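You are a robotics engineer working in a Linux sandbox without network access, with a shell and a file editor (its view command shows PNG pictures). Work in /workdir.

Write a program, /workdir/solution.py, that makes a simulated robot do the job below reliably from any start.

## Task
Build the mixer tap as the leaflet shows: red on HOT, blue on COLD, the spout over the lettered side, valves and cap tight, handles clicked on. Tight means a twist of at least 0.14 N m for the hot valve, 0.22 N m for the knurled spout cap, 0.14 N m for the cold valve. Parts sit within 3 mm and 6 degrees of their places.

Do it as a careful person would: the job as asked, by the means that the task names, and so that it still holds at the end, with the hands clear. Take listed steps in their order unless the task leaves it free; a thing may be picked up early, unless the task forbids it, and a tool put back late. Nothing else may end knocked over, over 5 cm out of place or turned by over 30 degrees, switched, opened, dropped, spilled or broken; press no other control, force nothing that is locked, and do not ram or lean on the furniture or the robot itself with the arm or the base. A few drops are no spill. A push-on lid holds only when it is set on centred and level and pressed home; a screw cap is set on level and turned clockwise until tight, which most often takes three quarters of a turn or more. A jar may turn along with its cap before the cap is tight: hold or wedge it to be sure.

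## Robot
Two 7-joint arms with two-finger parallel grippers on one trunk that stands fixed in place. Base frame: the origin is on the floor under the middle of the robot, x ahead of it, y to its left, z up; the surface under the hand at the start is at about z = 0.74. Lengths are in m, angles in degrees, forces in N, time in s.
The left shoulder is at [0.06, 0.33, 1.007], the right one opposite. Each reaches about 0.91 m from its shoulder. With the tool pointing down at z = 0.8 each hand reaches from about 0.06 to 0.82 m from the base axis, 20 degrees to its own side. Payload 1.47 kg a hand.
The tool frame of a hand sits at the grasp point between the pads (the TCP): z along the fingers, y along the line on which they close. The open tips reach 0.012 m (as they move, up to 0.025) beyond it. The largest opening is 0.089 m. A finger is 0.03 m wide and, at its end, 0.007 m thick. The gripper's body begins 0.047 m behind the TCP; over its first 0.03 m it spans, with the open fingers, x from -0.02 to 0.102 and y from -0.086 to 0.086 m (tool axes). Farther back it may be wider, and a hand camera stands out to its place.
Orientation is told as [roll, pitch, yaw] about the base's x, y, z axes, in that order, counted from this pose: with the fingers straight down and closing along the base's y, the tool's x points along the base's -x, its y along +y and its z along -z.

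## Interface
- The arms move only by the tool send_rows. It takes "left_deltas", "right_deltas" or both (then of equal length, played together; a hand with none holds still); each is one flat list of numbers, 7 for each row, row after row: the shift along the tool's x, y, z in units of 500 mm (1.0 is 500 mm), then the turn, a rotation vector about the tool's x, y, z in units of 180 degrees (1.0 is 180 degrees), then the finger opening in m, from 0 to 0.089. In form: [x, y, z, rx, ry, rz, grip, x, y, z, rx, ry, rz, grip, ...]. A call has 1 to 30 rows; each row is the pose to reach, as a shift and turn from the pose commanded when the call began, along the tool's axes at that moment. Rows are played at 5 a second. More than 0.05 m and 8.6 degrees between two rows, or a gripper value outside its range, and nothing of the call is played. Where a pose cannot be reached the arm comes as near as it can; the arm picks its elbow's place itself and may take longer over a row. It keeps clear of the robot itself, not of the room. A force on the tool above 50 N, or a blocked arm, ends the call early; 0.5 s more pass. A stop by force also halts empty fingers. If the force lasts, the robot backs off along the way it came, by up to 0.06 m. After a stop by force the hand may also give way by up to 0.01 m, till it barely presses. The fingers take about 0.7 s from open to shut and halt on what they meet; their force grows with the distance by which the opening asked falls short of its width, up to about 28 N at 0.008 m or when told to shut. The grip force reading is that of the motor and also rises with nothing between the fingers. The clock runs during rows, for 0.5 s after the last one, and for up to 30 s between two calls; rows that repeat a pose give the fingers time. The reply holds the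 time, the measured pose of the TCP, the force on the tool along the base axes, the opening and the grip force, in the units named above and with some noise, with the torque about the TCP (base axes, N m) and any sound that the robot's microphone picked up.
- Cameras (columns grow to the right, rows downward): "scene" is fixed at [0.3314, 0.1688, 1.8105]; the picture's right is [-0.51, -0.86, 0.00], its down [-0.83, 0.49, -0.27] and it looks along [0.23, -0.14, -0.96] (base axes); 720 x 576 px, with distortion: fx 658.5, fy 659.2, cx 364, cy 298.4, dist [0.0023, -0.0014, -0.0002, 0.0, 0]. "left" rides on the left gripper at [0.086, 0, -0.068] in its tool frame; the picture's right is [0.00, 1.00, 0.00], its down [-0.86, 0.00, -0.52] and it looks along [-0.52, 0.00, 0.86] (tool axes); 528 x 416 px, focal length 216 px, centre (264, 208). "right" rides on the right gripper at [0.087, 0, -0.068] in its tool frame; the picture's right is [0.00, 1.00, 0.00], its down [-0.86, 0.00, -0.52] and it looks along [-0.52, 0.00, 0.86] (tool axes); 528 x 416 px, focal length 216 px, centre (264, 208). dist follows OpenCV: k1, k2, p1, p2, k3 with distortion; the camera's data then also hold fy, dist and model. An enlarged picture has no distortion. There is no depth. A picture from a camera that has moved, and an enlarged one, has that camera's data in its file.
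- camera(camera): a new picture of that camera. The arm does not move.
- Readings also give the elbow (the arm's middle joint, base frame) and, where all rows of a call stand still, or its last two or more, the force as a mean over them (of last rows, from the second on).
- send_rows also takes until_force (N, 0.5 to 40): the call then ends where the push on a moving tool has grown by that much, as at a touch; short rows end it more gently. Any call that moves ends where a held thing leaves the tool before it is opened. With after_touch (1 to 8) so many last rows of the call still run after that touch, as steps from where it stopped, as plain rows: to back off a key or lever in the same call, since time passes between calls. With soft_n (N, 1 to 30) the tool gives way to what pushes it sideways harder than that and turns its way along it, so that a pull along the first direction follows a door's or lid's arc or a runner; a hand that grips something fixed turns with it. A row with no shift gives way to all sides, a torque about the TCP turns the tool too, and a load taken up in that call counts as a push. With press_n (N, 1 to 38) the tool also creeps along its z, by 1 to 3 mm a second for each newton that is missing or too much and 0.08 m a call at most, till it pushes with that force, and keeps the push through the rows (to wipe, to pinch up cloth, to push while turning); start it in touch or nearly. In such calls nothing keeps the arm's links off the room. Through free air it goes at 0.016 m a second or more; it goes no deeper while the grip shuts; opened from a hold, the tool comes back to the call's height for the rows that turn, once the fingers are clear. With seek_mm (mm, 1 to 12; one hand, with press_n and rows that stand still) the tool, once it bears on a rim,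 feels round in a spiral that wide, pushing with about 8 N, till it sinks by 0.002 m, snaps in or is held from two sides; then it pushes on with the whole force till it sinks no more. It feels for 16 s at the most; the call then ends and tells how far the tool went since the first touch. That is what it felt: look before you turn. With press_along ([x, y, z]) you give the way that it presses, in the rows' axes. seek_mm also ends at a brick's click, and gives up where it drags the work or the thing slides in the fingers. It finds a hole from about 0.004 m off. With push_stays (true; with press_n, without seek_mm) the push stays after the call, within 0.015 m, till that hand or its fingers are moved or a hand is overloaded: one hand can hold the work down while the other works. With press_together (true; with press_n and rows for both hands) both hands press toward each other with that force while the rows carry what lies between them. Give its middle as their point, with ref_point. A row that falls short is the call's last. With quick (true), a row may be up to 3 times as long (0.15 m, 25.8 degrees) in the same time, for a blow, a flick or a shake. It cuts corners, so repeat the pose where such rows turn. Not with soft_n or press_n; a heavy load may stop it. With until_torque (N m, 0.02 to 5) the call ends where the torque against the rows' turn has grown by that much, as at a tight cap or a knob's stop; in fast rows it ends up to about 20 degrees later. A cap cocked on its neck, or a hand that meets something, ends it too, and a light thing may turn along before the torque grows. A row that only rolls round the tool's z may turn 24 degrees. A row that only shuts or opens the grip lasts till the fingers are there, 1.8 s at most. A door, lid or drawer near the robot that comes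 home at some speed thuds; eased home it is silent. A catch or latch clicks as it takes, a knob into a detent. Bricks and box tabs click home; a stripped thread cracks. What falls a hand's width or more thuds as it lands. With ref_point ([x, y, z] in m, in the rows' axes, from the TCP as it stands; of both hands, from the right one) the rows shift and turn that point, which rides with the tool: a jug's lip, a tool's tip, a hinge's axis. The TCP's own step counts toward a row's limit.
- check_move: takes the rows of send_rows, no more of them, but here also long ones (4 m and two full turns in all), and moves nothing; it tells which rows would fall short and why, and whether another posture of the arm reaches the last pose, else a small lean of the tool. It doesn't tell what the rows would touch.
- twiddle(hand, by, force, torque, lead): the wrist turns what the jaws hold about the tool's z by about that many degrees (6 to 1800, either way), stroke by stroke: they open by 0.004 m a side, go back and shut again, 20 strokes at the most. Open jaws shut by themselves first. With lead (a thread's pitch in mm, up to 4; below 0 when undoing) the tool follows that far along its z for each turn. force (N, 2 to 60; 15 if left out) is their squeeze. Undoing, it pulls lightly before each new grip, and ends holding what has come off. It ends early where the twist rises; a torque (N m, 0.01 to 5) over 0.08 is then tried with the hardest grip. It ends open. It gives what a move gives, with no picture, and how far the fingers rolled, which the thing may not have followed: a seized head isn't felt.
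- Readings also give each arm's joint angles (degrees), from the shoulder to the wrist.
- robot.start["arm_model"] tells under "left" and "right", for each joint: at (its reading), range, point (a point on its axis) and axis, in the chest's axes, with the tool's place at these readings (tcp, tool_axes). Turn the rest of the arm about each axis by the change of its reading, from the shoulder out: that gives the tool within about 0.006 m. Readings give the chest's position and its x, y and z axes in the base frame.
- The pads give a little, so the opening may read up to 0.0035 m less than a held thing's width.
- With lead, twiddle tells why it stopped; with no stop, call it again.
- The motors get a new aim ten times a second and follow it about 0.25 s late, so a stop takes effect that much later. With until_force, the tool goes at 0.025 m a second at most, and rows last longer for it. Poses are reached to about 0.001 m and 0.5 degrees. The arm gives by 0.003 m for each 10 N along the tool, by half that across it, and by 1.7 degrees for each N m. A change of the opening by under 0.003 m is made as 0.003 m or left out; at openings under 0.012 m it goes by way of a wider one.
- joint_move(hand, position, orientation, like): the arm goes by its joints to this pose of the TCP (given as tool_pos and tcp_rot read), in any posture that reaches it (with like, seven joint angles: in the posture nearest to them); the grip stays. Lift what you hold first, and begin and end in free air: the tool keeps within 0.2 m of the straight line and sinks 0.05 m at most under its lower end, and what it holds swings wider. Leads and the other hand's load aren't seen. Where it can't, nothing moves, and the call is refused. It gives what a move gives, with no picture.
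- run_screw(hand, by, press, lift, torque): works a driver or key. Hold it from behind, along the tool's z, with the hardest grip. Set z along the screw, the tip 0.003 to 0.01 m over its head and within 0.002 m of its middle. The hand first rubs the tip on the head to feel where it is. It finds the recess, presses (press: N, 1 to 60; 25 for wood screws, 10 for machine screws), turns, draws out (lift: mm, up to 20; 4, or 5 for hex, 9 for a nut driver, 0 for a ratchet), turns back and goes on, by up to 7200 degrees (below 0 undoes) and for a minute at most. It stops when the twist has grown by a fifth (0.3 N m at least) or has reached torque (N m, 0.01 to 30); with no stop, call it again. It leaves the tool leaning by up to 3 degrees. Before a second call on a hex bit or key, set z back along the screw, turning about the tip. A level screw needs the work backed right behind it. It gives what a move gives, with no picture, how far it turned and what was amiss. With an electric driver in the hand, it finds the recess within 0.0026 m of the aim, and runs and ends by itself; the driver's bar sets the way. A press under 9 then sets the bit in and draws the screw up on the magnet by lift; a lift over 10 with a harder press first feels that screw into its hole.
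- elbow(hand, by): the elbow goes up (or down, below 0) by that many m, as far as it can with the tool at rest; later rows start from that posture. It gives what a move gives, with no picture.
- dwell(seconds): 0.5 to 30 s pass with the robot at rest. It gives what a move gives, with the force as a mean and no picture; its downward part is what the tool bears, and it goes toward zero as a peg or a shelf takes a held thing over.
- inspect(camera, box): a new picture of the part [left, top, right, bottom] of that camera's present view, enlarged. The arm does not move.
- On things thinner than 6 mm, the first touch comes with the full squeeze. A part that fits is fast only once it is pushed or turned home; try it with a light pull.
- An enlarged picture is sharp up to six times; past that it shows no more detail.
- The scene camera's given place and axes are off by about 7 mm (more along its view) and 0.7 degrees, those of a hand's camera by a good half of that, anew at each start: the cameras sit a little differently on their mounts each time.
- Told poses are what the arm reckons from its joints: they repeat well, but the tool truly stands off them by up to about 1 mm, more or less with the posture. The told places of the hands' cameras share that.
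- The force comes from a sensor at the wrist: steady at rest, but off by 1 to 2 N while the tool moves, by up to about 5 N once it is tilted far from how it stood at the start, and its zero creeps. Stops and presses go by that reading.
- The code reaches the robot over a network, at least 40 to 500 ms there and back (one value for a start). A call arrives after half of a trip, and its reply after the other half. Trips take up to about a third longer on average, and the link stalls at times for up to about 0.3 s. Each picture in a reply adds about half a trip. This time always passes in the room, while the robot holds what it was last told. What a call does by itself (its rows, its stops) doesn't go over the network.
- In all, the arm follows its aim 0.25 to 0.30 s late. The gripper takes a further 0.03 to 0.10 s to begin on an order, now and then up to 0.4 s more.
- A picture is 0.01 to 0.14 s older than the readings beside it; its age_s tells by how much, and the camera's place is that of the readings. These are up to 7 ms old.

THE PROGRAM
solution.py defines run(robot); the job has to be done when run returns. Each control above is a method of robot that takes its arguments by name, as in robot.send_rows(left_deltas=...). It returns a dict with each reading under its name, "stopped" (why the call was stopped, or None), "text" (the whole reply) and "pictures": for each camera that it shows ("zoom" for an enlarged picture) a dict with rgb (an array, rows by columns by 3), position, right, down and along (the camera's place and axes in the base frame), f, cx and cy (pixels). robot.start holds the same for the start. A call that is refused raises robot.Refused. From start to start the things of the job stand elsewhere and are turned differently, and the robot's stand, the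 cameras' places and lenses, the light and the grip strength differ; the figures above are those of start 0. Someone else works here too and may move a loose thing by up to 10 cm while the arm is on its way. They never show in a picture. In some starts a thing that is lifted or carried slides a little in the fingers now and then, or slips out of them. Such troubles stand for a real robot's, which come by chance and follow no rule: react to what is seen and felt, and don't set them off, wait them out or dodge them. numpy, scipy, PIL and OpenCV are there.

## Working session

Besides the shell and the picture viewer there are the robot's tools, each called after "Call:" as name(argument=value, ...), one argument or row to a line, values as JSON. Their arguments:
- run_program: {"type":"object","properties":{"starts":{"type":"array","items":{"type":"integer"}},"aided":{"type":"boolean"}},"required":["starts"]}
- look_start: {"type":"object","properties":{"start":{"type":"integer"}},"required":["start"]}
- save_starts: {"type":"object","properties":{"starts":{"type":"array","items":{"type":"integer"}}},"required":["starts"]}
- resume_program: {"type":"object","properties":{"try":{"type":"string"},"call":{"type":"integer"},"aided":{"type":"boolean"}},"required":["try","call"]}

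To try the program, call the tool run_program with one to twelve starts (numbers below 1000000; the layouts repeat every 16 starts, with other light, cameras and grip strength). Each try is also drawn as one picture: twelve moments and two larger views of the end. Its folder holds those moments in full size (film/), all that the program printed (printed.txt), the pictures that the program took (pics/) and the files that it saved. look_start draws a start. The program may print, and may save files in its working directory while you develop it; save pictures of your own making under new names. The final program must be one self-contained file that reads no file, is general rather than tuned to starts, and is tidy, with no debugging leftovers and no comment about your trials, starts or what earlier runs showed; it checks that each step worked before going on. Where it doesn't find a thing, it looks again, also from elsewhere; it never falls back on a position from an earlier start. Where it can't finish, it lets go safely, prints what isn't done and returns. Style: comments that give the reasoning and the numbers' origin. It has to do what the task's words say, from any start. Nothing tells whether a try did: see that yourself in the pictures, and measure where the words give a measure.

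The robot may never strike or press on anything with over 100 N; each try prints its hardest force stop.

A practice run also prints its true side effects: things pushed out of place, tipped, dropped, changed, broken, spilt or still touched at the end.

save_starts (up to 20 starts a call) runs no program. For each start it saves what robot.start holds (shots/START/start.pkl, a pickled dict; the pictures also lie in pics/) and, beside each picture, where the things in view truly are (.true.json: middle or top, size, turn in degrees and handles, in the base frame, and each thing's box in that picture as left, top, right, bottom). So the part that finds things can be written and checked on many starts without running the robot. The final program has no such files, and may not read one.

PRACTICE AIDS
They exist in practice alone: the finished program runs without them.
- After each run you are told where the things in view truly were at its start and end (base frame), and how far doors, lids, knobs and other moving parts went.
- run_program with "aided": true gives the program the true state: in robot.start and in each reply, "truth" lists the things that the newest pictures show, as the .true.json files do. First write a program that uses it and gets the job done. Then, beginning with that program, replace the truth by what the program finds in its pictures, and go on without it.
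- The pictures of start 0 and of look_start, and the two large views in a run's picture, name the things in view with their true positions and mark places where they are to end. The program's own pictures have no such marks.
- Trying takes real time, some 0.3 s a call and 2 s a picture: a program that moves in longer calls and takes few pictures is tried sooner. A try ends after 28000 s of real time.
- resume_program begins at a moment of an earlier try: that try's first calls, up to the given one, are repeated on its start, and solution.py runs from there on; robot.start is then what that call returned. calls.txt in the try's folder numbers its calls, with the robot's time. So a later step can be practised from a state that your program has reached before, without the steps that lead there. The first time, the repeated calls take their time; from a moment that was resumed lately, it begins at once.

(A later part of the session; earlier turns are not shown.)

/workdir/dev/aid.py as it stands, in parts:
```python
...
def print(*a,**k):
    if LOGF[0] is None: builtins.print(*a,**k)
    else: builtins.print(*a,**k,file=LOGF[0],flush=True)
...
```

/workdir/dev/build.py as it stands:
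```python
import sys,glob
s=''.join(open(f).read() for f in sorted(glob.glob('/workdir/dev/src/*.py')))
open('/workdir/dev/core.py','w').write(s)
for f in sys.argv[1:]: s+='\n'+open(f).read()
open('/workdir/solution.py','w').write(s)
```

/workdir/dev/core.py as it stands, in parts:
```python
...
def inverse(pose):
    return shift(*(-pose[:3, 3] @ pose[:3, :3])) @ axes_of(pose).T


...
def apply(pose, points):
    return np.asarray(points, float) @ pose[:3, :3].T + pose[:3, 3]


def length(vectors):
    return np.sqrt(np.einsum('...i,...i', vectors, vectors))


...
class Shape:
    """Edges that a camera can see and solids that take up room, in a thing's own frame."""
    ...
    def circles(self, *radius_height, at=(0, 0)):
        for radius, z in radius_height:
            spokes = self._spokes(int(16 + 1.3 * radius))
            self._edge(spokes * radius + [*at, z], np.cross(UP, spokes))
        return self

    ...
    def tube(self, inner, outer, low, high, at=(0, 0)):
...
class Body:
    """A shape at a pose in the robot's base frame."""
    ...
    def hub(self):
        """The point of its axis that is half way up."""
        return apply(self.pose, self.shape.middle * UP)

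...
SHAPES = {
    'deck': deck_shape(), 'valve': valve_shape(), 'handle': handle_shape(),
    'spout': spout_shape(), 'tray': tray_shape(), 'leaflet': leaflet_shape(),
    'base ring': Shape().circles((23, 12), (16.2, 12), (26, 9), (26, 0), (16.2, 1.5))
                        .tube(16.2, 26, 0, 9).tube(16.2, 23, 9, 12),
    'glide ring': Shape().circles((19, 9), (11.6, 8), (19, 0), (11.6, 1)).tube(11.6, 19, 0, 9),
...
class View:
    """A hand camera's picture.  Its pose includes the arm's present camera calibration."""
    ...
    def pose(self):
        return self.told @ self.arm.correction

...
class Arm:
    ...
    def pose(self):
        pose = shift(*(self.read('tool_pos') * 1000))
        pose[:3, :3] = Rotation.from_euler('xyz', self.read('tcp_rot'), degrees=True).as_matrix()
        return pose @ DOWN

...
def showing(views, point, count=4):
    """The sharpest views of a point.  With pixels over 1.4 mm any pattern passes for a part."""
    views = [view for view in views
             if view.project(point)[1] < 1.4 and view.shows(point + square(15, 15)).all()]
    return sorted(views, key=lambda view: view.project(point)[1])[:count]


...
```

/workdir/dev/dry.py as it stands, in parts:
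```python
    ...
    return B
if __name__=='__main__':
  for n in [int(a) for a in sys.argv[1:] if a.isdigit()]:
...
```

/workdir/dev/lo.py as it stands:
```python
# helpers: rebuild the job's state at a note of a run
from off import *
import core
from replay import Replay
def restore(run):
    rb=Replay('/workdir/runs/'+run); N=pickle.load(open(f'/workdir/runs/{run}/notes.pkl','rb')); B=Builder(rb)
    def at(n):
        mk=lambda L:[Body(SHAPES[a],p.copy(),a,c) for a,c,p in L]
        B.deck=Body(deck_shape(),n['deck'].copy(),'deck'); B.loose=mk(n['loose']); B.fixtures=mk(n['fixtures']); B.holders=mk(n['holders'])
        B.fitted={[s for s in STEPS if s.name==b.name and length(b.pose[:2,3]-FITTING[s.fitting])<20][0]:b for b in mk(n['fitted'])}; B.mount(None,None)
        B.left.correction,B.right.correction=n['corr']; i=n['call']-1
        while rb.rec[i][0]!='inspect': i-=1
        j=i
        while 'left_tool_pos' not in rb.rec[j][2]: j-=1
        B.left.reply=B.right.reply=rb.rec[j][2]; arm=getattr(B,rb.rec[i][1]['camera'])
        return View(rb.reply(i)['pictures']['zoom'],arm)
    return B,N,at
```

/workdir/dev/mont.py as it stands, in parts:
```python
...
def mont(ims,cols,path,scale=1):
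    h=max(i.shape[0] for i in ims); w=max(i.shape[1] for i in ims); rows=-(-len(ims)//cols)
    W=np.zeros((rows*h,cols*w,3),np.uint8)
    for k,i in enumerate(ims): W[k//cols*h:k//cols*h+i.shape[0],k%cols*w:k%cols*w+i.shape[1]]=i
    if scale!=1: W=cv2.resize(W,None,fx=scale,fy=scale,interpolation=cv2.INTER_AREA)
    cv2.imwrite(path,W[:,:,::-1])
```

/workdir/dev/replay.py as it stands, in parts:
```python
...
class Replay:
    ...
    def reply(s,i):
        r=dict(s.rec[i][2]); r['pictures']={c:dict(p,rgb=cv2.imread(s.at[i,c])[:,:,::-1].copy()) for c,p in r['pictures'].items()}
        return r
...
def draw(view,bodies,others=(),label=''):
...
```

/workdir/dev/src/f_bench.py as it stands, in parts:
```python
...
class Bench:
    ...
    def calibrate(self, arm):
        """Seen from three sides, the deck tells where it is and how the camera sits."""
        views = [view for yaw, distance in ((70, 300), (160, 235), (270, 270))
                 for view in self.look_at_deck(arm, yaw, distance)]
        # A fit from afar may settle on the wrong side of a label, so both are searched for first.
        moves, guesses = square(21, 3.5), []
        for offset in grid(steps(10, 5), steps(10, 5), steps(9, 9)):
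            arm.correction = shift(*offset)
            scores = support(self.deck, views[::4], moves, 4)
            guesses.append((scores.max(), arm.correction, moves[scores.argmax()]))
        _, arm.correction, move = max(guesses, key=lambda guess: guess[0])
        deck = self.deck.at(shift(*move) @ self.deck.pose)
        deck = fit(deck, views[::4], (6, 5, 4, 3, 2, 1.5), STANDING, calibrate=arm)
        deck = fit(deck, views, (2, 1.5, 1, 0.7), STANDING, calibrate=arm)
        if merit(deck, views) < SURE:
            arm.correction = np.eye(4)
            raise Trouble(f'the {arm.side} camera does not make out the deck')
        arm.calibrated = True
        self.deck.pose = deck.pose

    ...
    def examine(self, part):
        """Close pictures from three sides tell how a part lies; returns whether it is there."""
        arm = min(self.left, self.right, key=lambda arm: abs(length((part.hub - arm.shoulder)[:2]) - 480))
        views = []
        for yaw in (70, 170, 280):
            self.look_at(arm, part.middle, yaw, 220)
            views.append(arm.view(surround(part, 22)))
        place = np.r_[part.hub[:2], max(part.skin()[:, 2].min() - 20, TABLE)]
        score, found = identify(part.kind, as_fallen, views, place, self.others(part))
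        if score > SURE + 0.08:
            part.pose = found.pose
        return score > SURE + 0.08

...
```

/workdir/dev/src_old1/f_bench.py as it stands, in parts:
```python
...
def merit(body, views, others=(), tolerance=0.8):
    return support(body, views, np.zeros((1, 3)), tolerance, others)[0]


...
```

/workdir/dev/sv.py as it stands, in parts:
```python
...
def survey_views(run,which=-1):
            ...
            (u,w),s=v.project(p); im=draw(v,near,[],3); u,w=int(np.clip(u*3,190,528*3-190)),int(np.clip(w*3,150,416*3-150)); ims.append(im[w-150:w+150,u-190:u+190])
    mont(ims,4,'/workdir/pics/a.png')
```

```bash
cd /workdir/dev; sed -i 's/steps(10, 5), steps(10, 5), steps(9, 9)/steps(10, 5), steps(10, 5), steps(12, 12)/' src/f_bench.py; cd ..; python3 dev/build.py; cd dev; cat > ex.py <<'EOF'
# ex.py : helpers for the views of an examine note
from lo import *
def exam_views(run,call):
    rb=Replay('/workdir/runs/'+run); B,N,at=restore(run); n=[n for n in N if n['what']=='examine' and n['call']==call][0]; at(n); V=[]; i=call-1
    while len(V)<3:
        if rb.rec[i][0]=='inspect':
            j=i
            while 'left_tool_pos' not in rb.rec[j][2]: j-=1
            B.left.reply=B.right.reply=rb.rec[j][2]; V.insert(0,View(rb.reply(i)['pictures']['zoom'],getattr(B,rb.rec[i][1]['camera'])))
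        i-=1
    part=Body(SHAPES[n['name']],n['after'],n['name'],n['colour']); B.loose=[b for b in B.loose if length(b.hub-part.hub)>1]
    return B,V,part
if __name__=='__main__':
    ims=[]
    for a in sys.argv[1:]:
        run,call=a.split(':'); B,V,part=exam_views(run,int(call)); print(run,part.hub.round(),round(part.tilt),[round(merit(part,[v]),2) for v in V])
        ims+=[draw(v,[part],[B.deck]) for v in V]
    mont(ims,3,'/workdir/pics/a.png')
EOF
python3 ex.py 019_start65:573 019_start68:592 019_start68:574 019_start64:604
```

```text
019_start65 [370.  -0. 760.] 90 [np.float64(0.25), np.float64(0.36), np.float64(0.35)]
019_start68 [ 450. -100.  760.] 90 [np.float64(0.1), np.float64(0.31), np.float64(0.36)]
019_start68 [669. 206. 793.] 90 [np.float64(0.53), np.float64(0.72), np.float64(0.54)]
019_start64 [335.  83. 760.] 89 [np.float64(0.63), np.float64(0.6), np.float64(0.58)]
```

View /workdir/pics/a.png

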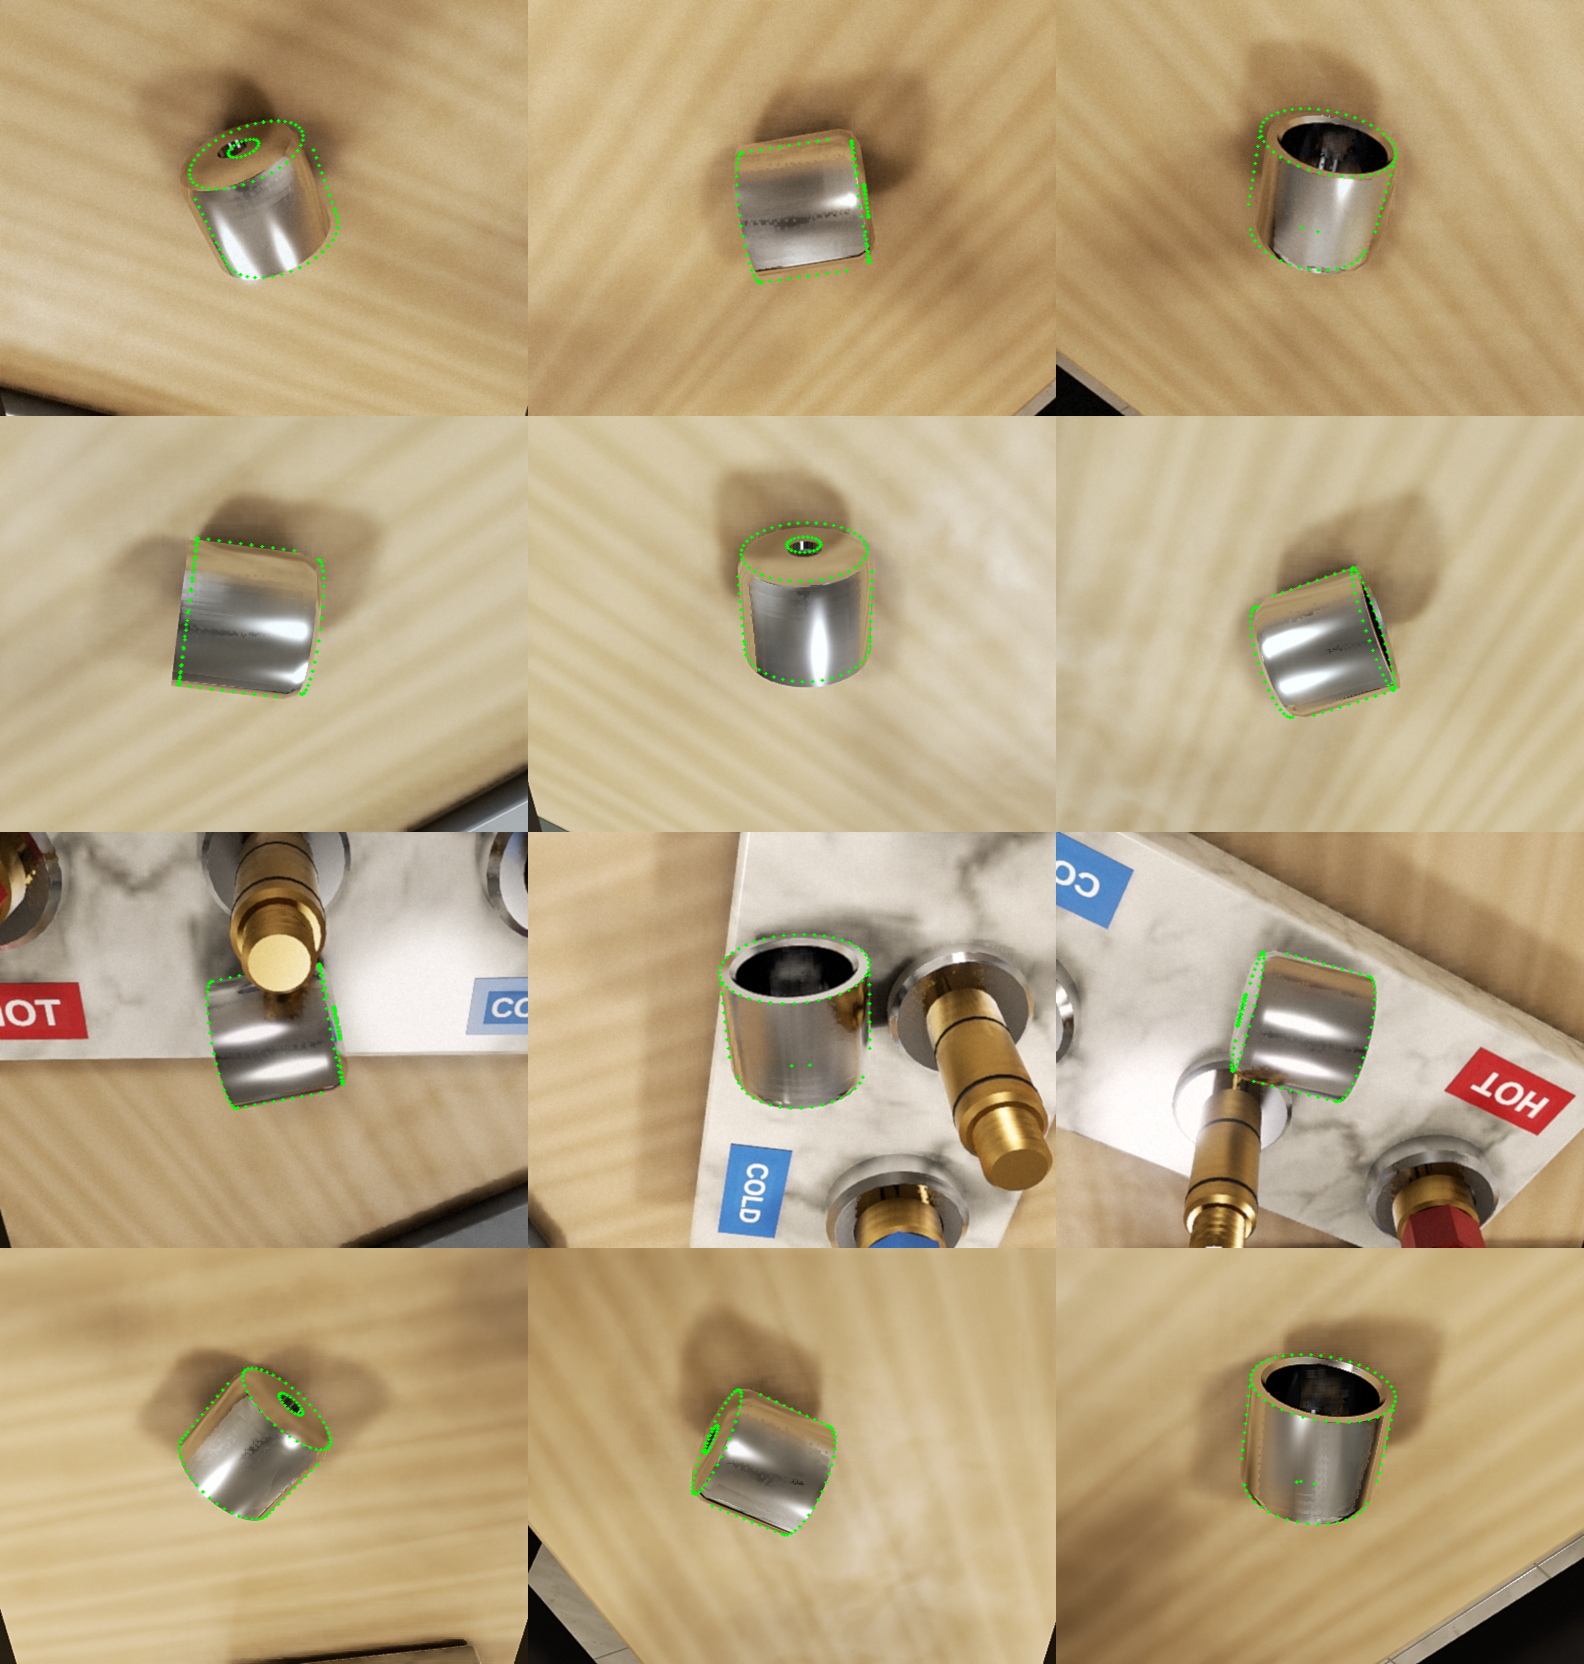

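```bash
cd /workdir/dev; cat > /tmp/e.py <<'EOF'
import sys; sys.path.insert(0,'/workdir/dev')
from ex import *
from sv import survey_views
ims=[]
B,N,at=restore('019_start67'); k=[i for i,n in enumerate([n for n in N if n['what']=='survey']) if n['call']<746][-1]
B,V,ns=survey_views('019_start67',k); p=np.array([574,233,787.])
print([(b.name,b.hub.round().tolist()) for b in B.loose+B.holders])
for v in showing(V,p,3): ims.append(draw(v,[],[]))
for run,c in (('019_start64',802),('019_start70',1082)):
    B,V,part=exam_views(run,c); ims+=[draw(v,[part],[B.deck]) for v in V]
mont(ims,3,'/workdir/pics/a.png')
EOF
python3 /tmp/e.py
```

```text
[('cap', [625.0, 546.0, 755.0]), ('spout', [826.0, -184.0, 773.0]), ('peg', [625.0, -282.0, 755.0]), ('collar', [510.0, -157.0, 749.0]), ('collar', [530.0, 456.0, 749.0])]
```

View /workdir/pics/a.png

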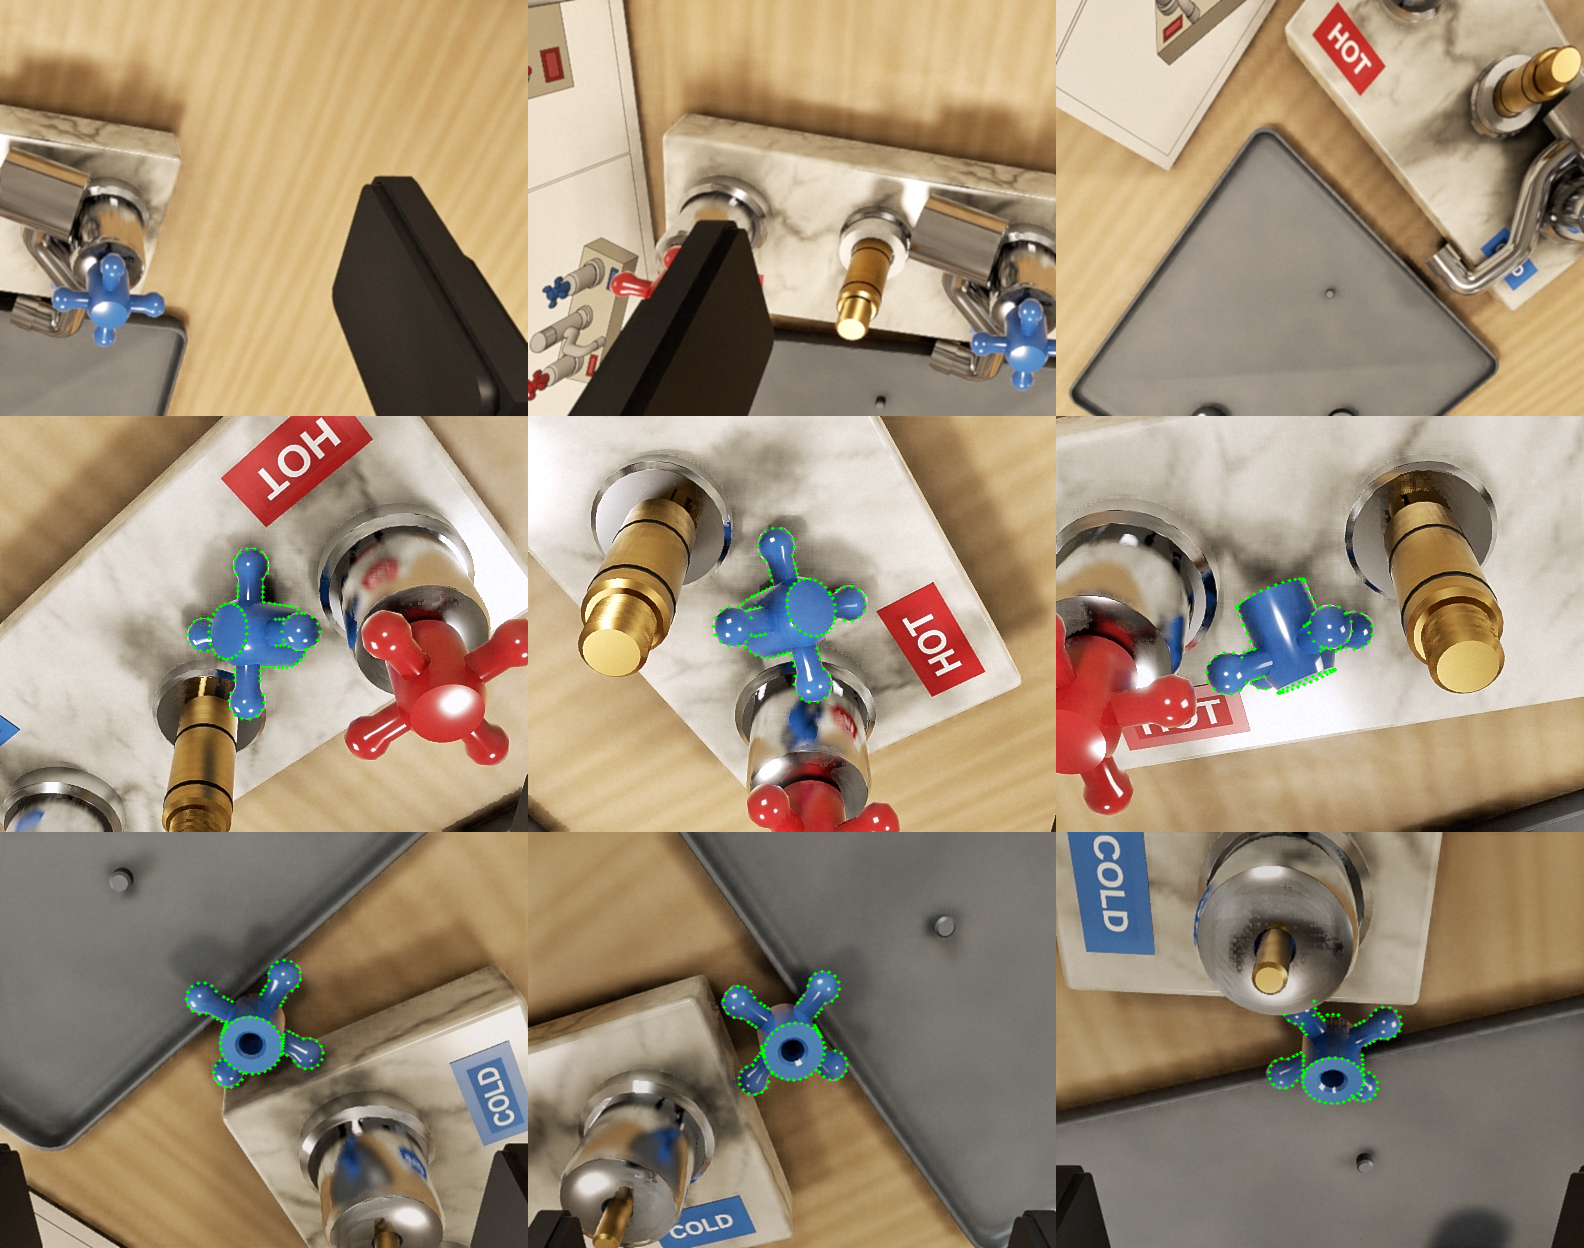

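```bash
cd /workdir/dev; cat > /tmp/e.py <<'EOF'
import sys; sys.path.insert(0,'/workdir/dev')
from ex import *
# measure the shroud's bore
for run,c in (('019_start68',574),('019_start64',604),('019_start65',496),('019_start65',553)):
    B,V,part=exam_views(run,c); out=[]
    for r in np.arange(15,18.1,.5):
        b=Body(Shape().circles((r,0)).tube(0,1,5,6),part.pose); vs=[v for v in V if apply(inverse(part.pose),v.pose[:3,3])[2]<-40]
        out.append((float(r),round(float(merit(b,vs)),2)))
    print(len(vs),out)
EOF
python3 /tmp/e.py
```

```text
1 [(15.0, 0.46), (15.5, 0.46), (16.0, 0.48), (16.5, 0.52), (17.0, 0.59), (17.5, 0.67), (18.0, 0.66)]
1 [(15.0, 0.46), (15.5, 0.48), (16.0, 0.47), (16.5, 0.47), (17.0, 0.53), (17.5, 0.65), (18.0, 0.68)]
3 [(15.0, 0.44), (15.5, 0.45), (16.0, 0.41), (16.5, 0.4), (17.0, 0.51), (17.5, 0.73), (18.0, 0.63)]
3 [(15.0, 0.45), (15.5, 0.48), (16.0, 0.44), (16.5, 0.45), (17.0, 0.56), (17.5, 0.7), (18.0, 0.64)]
```

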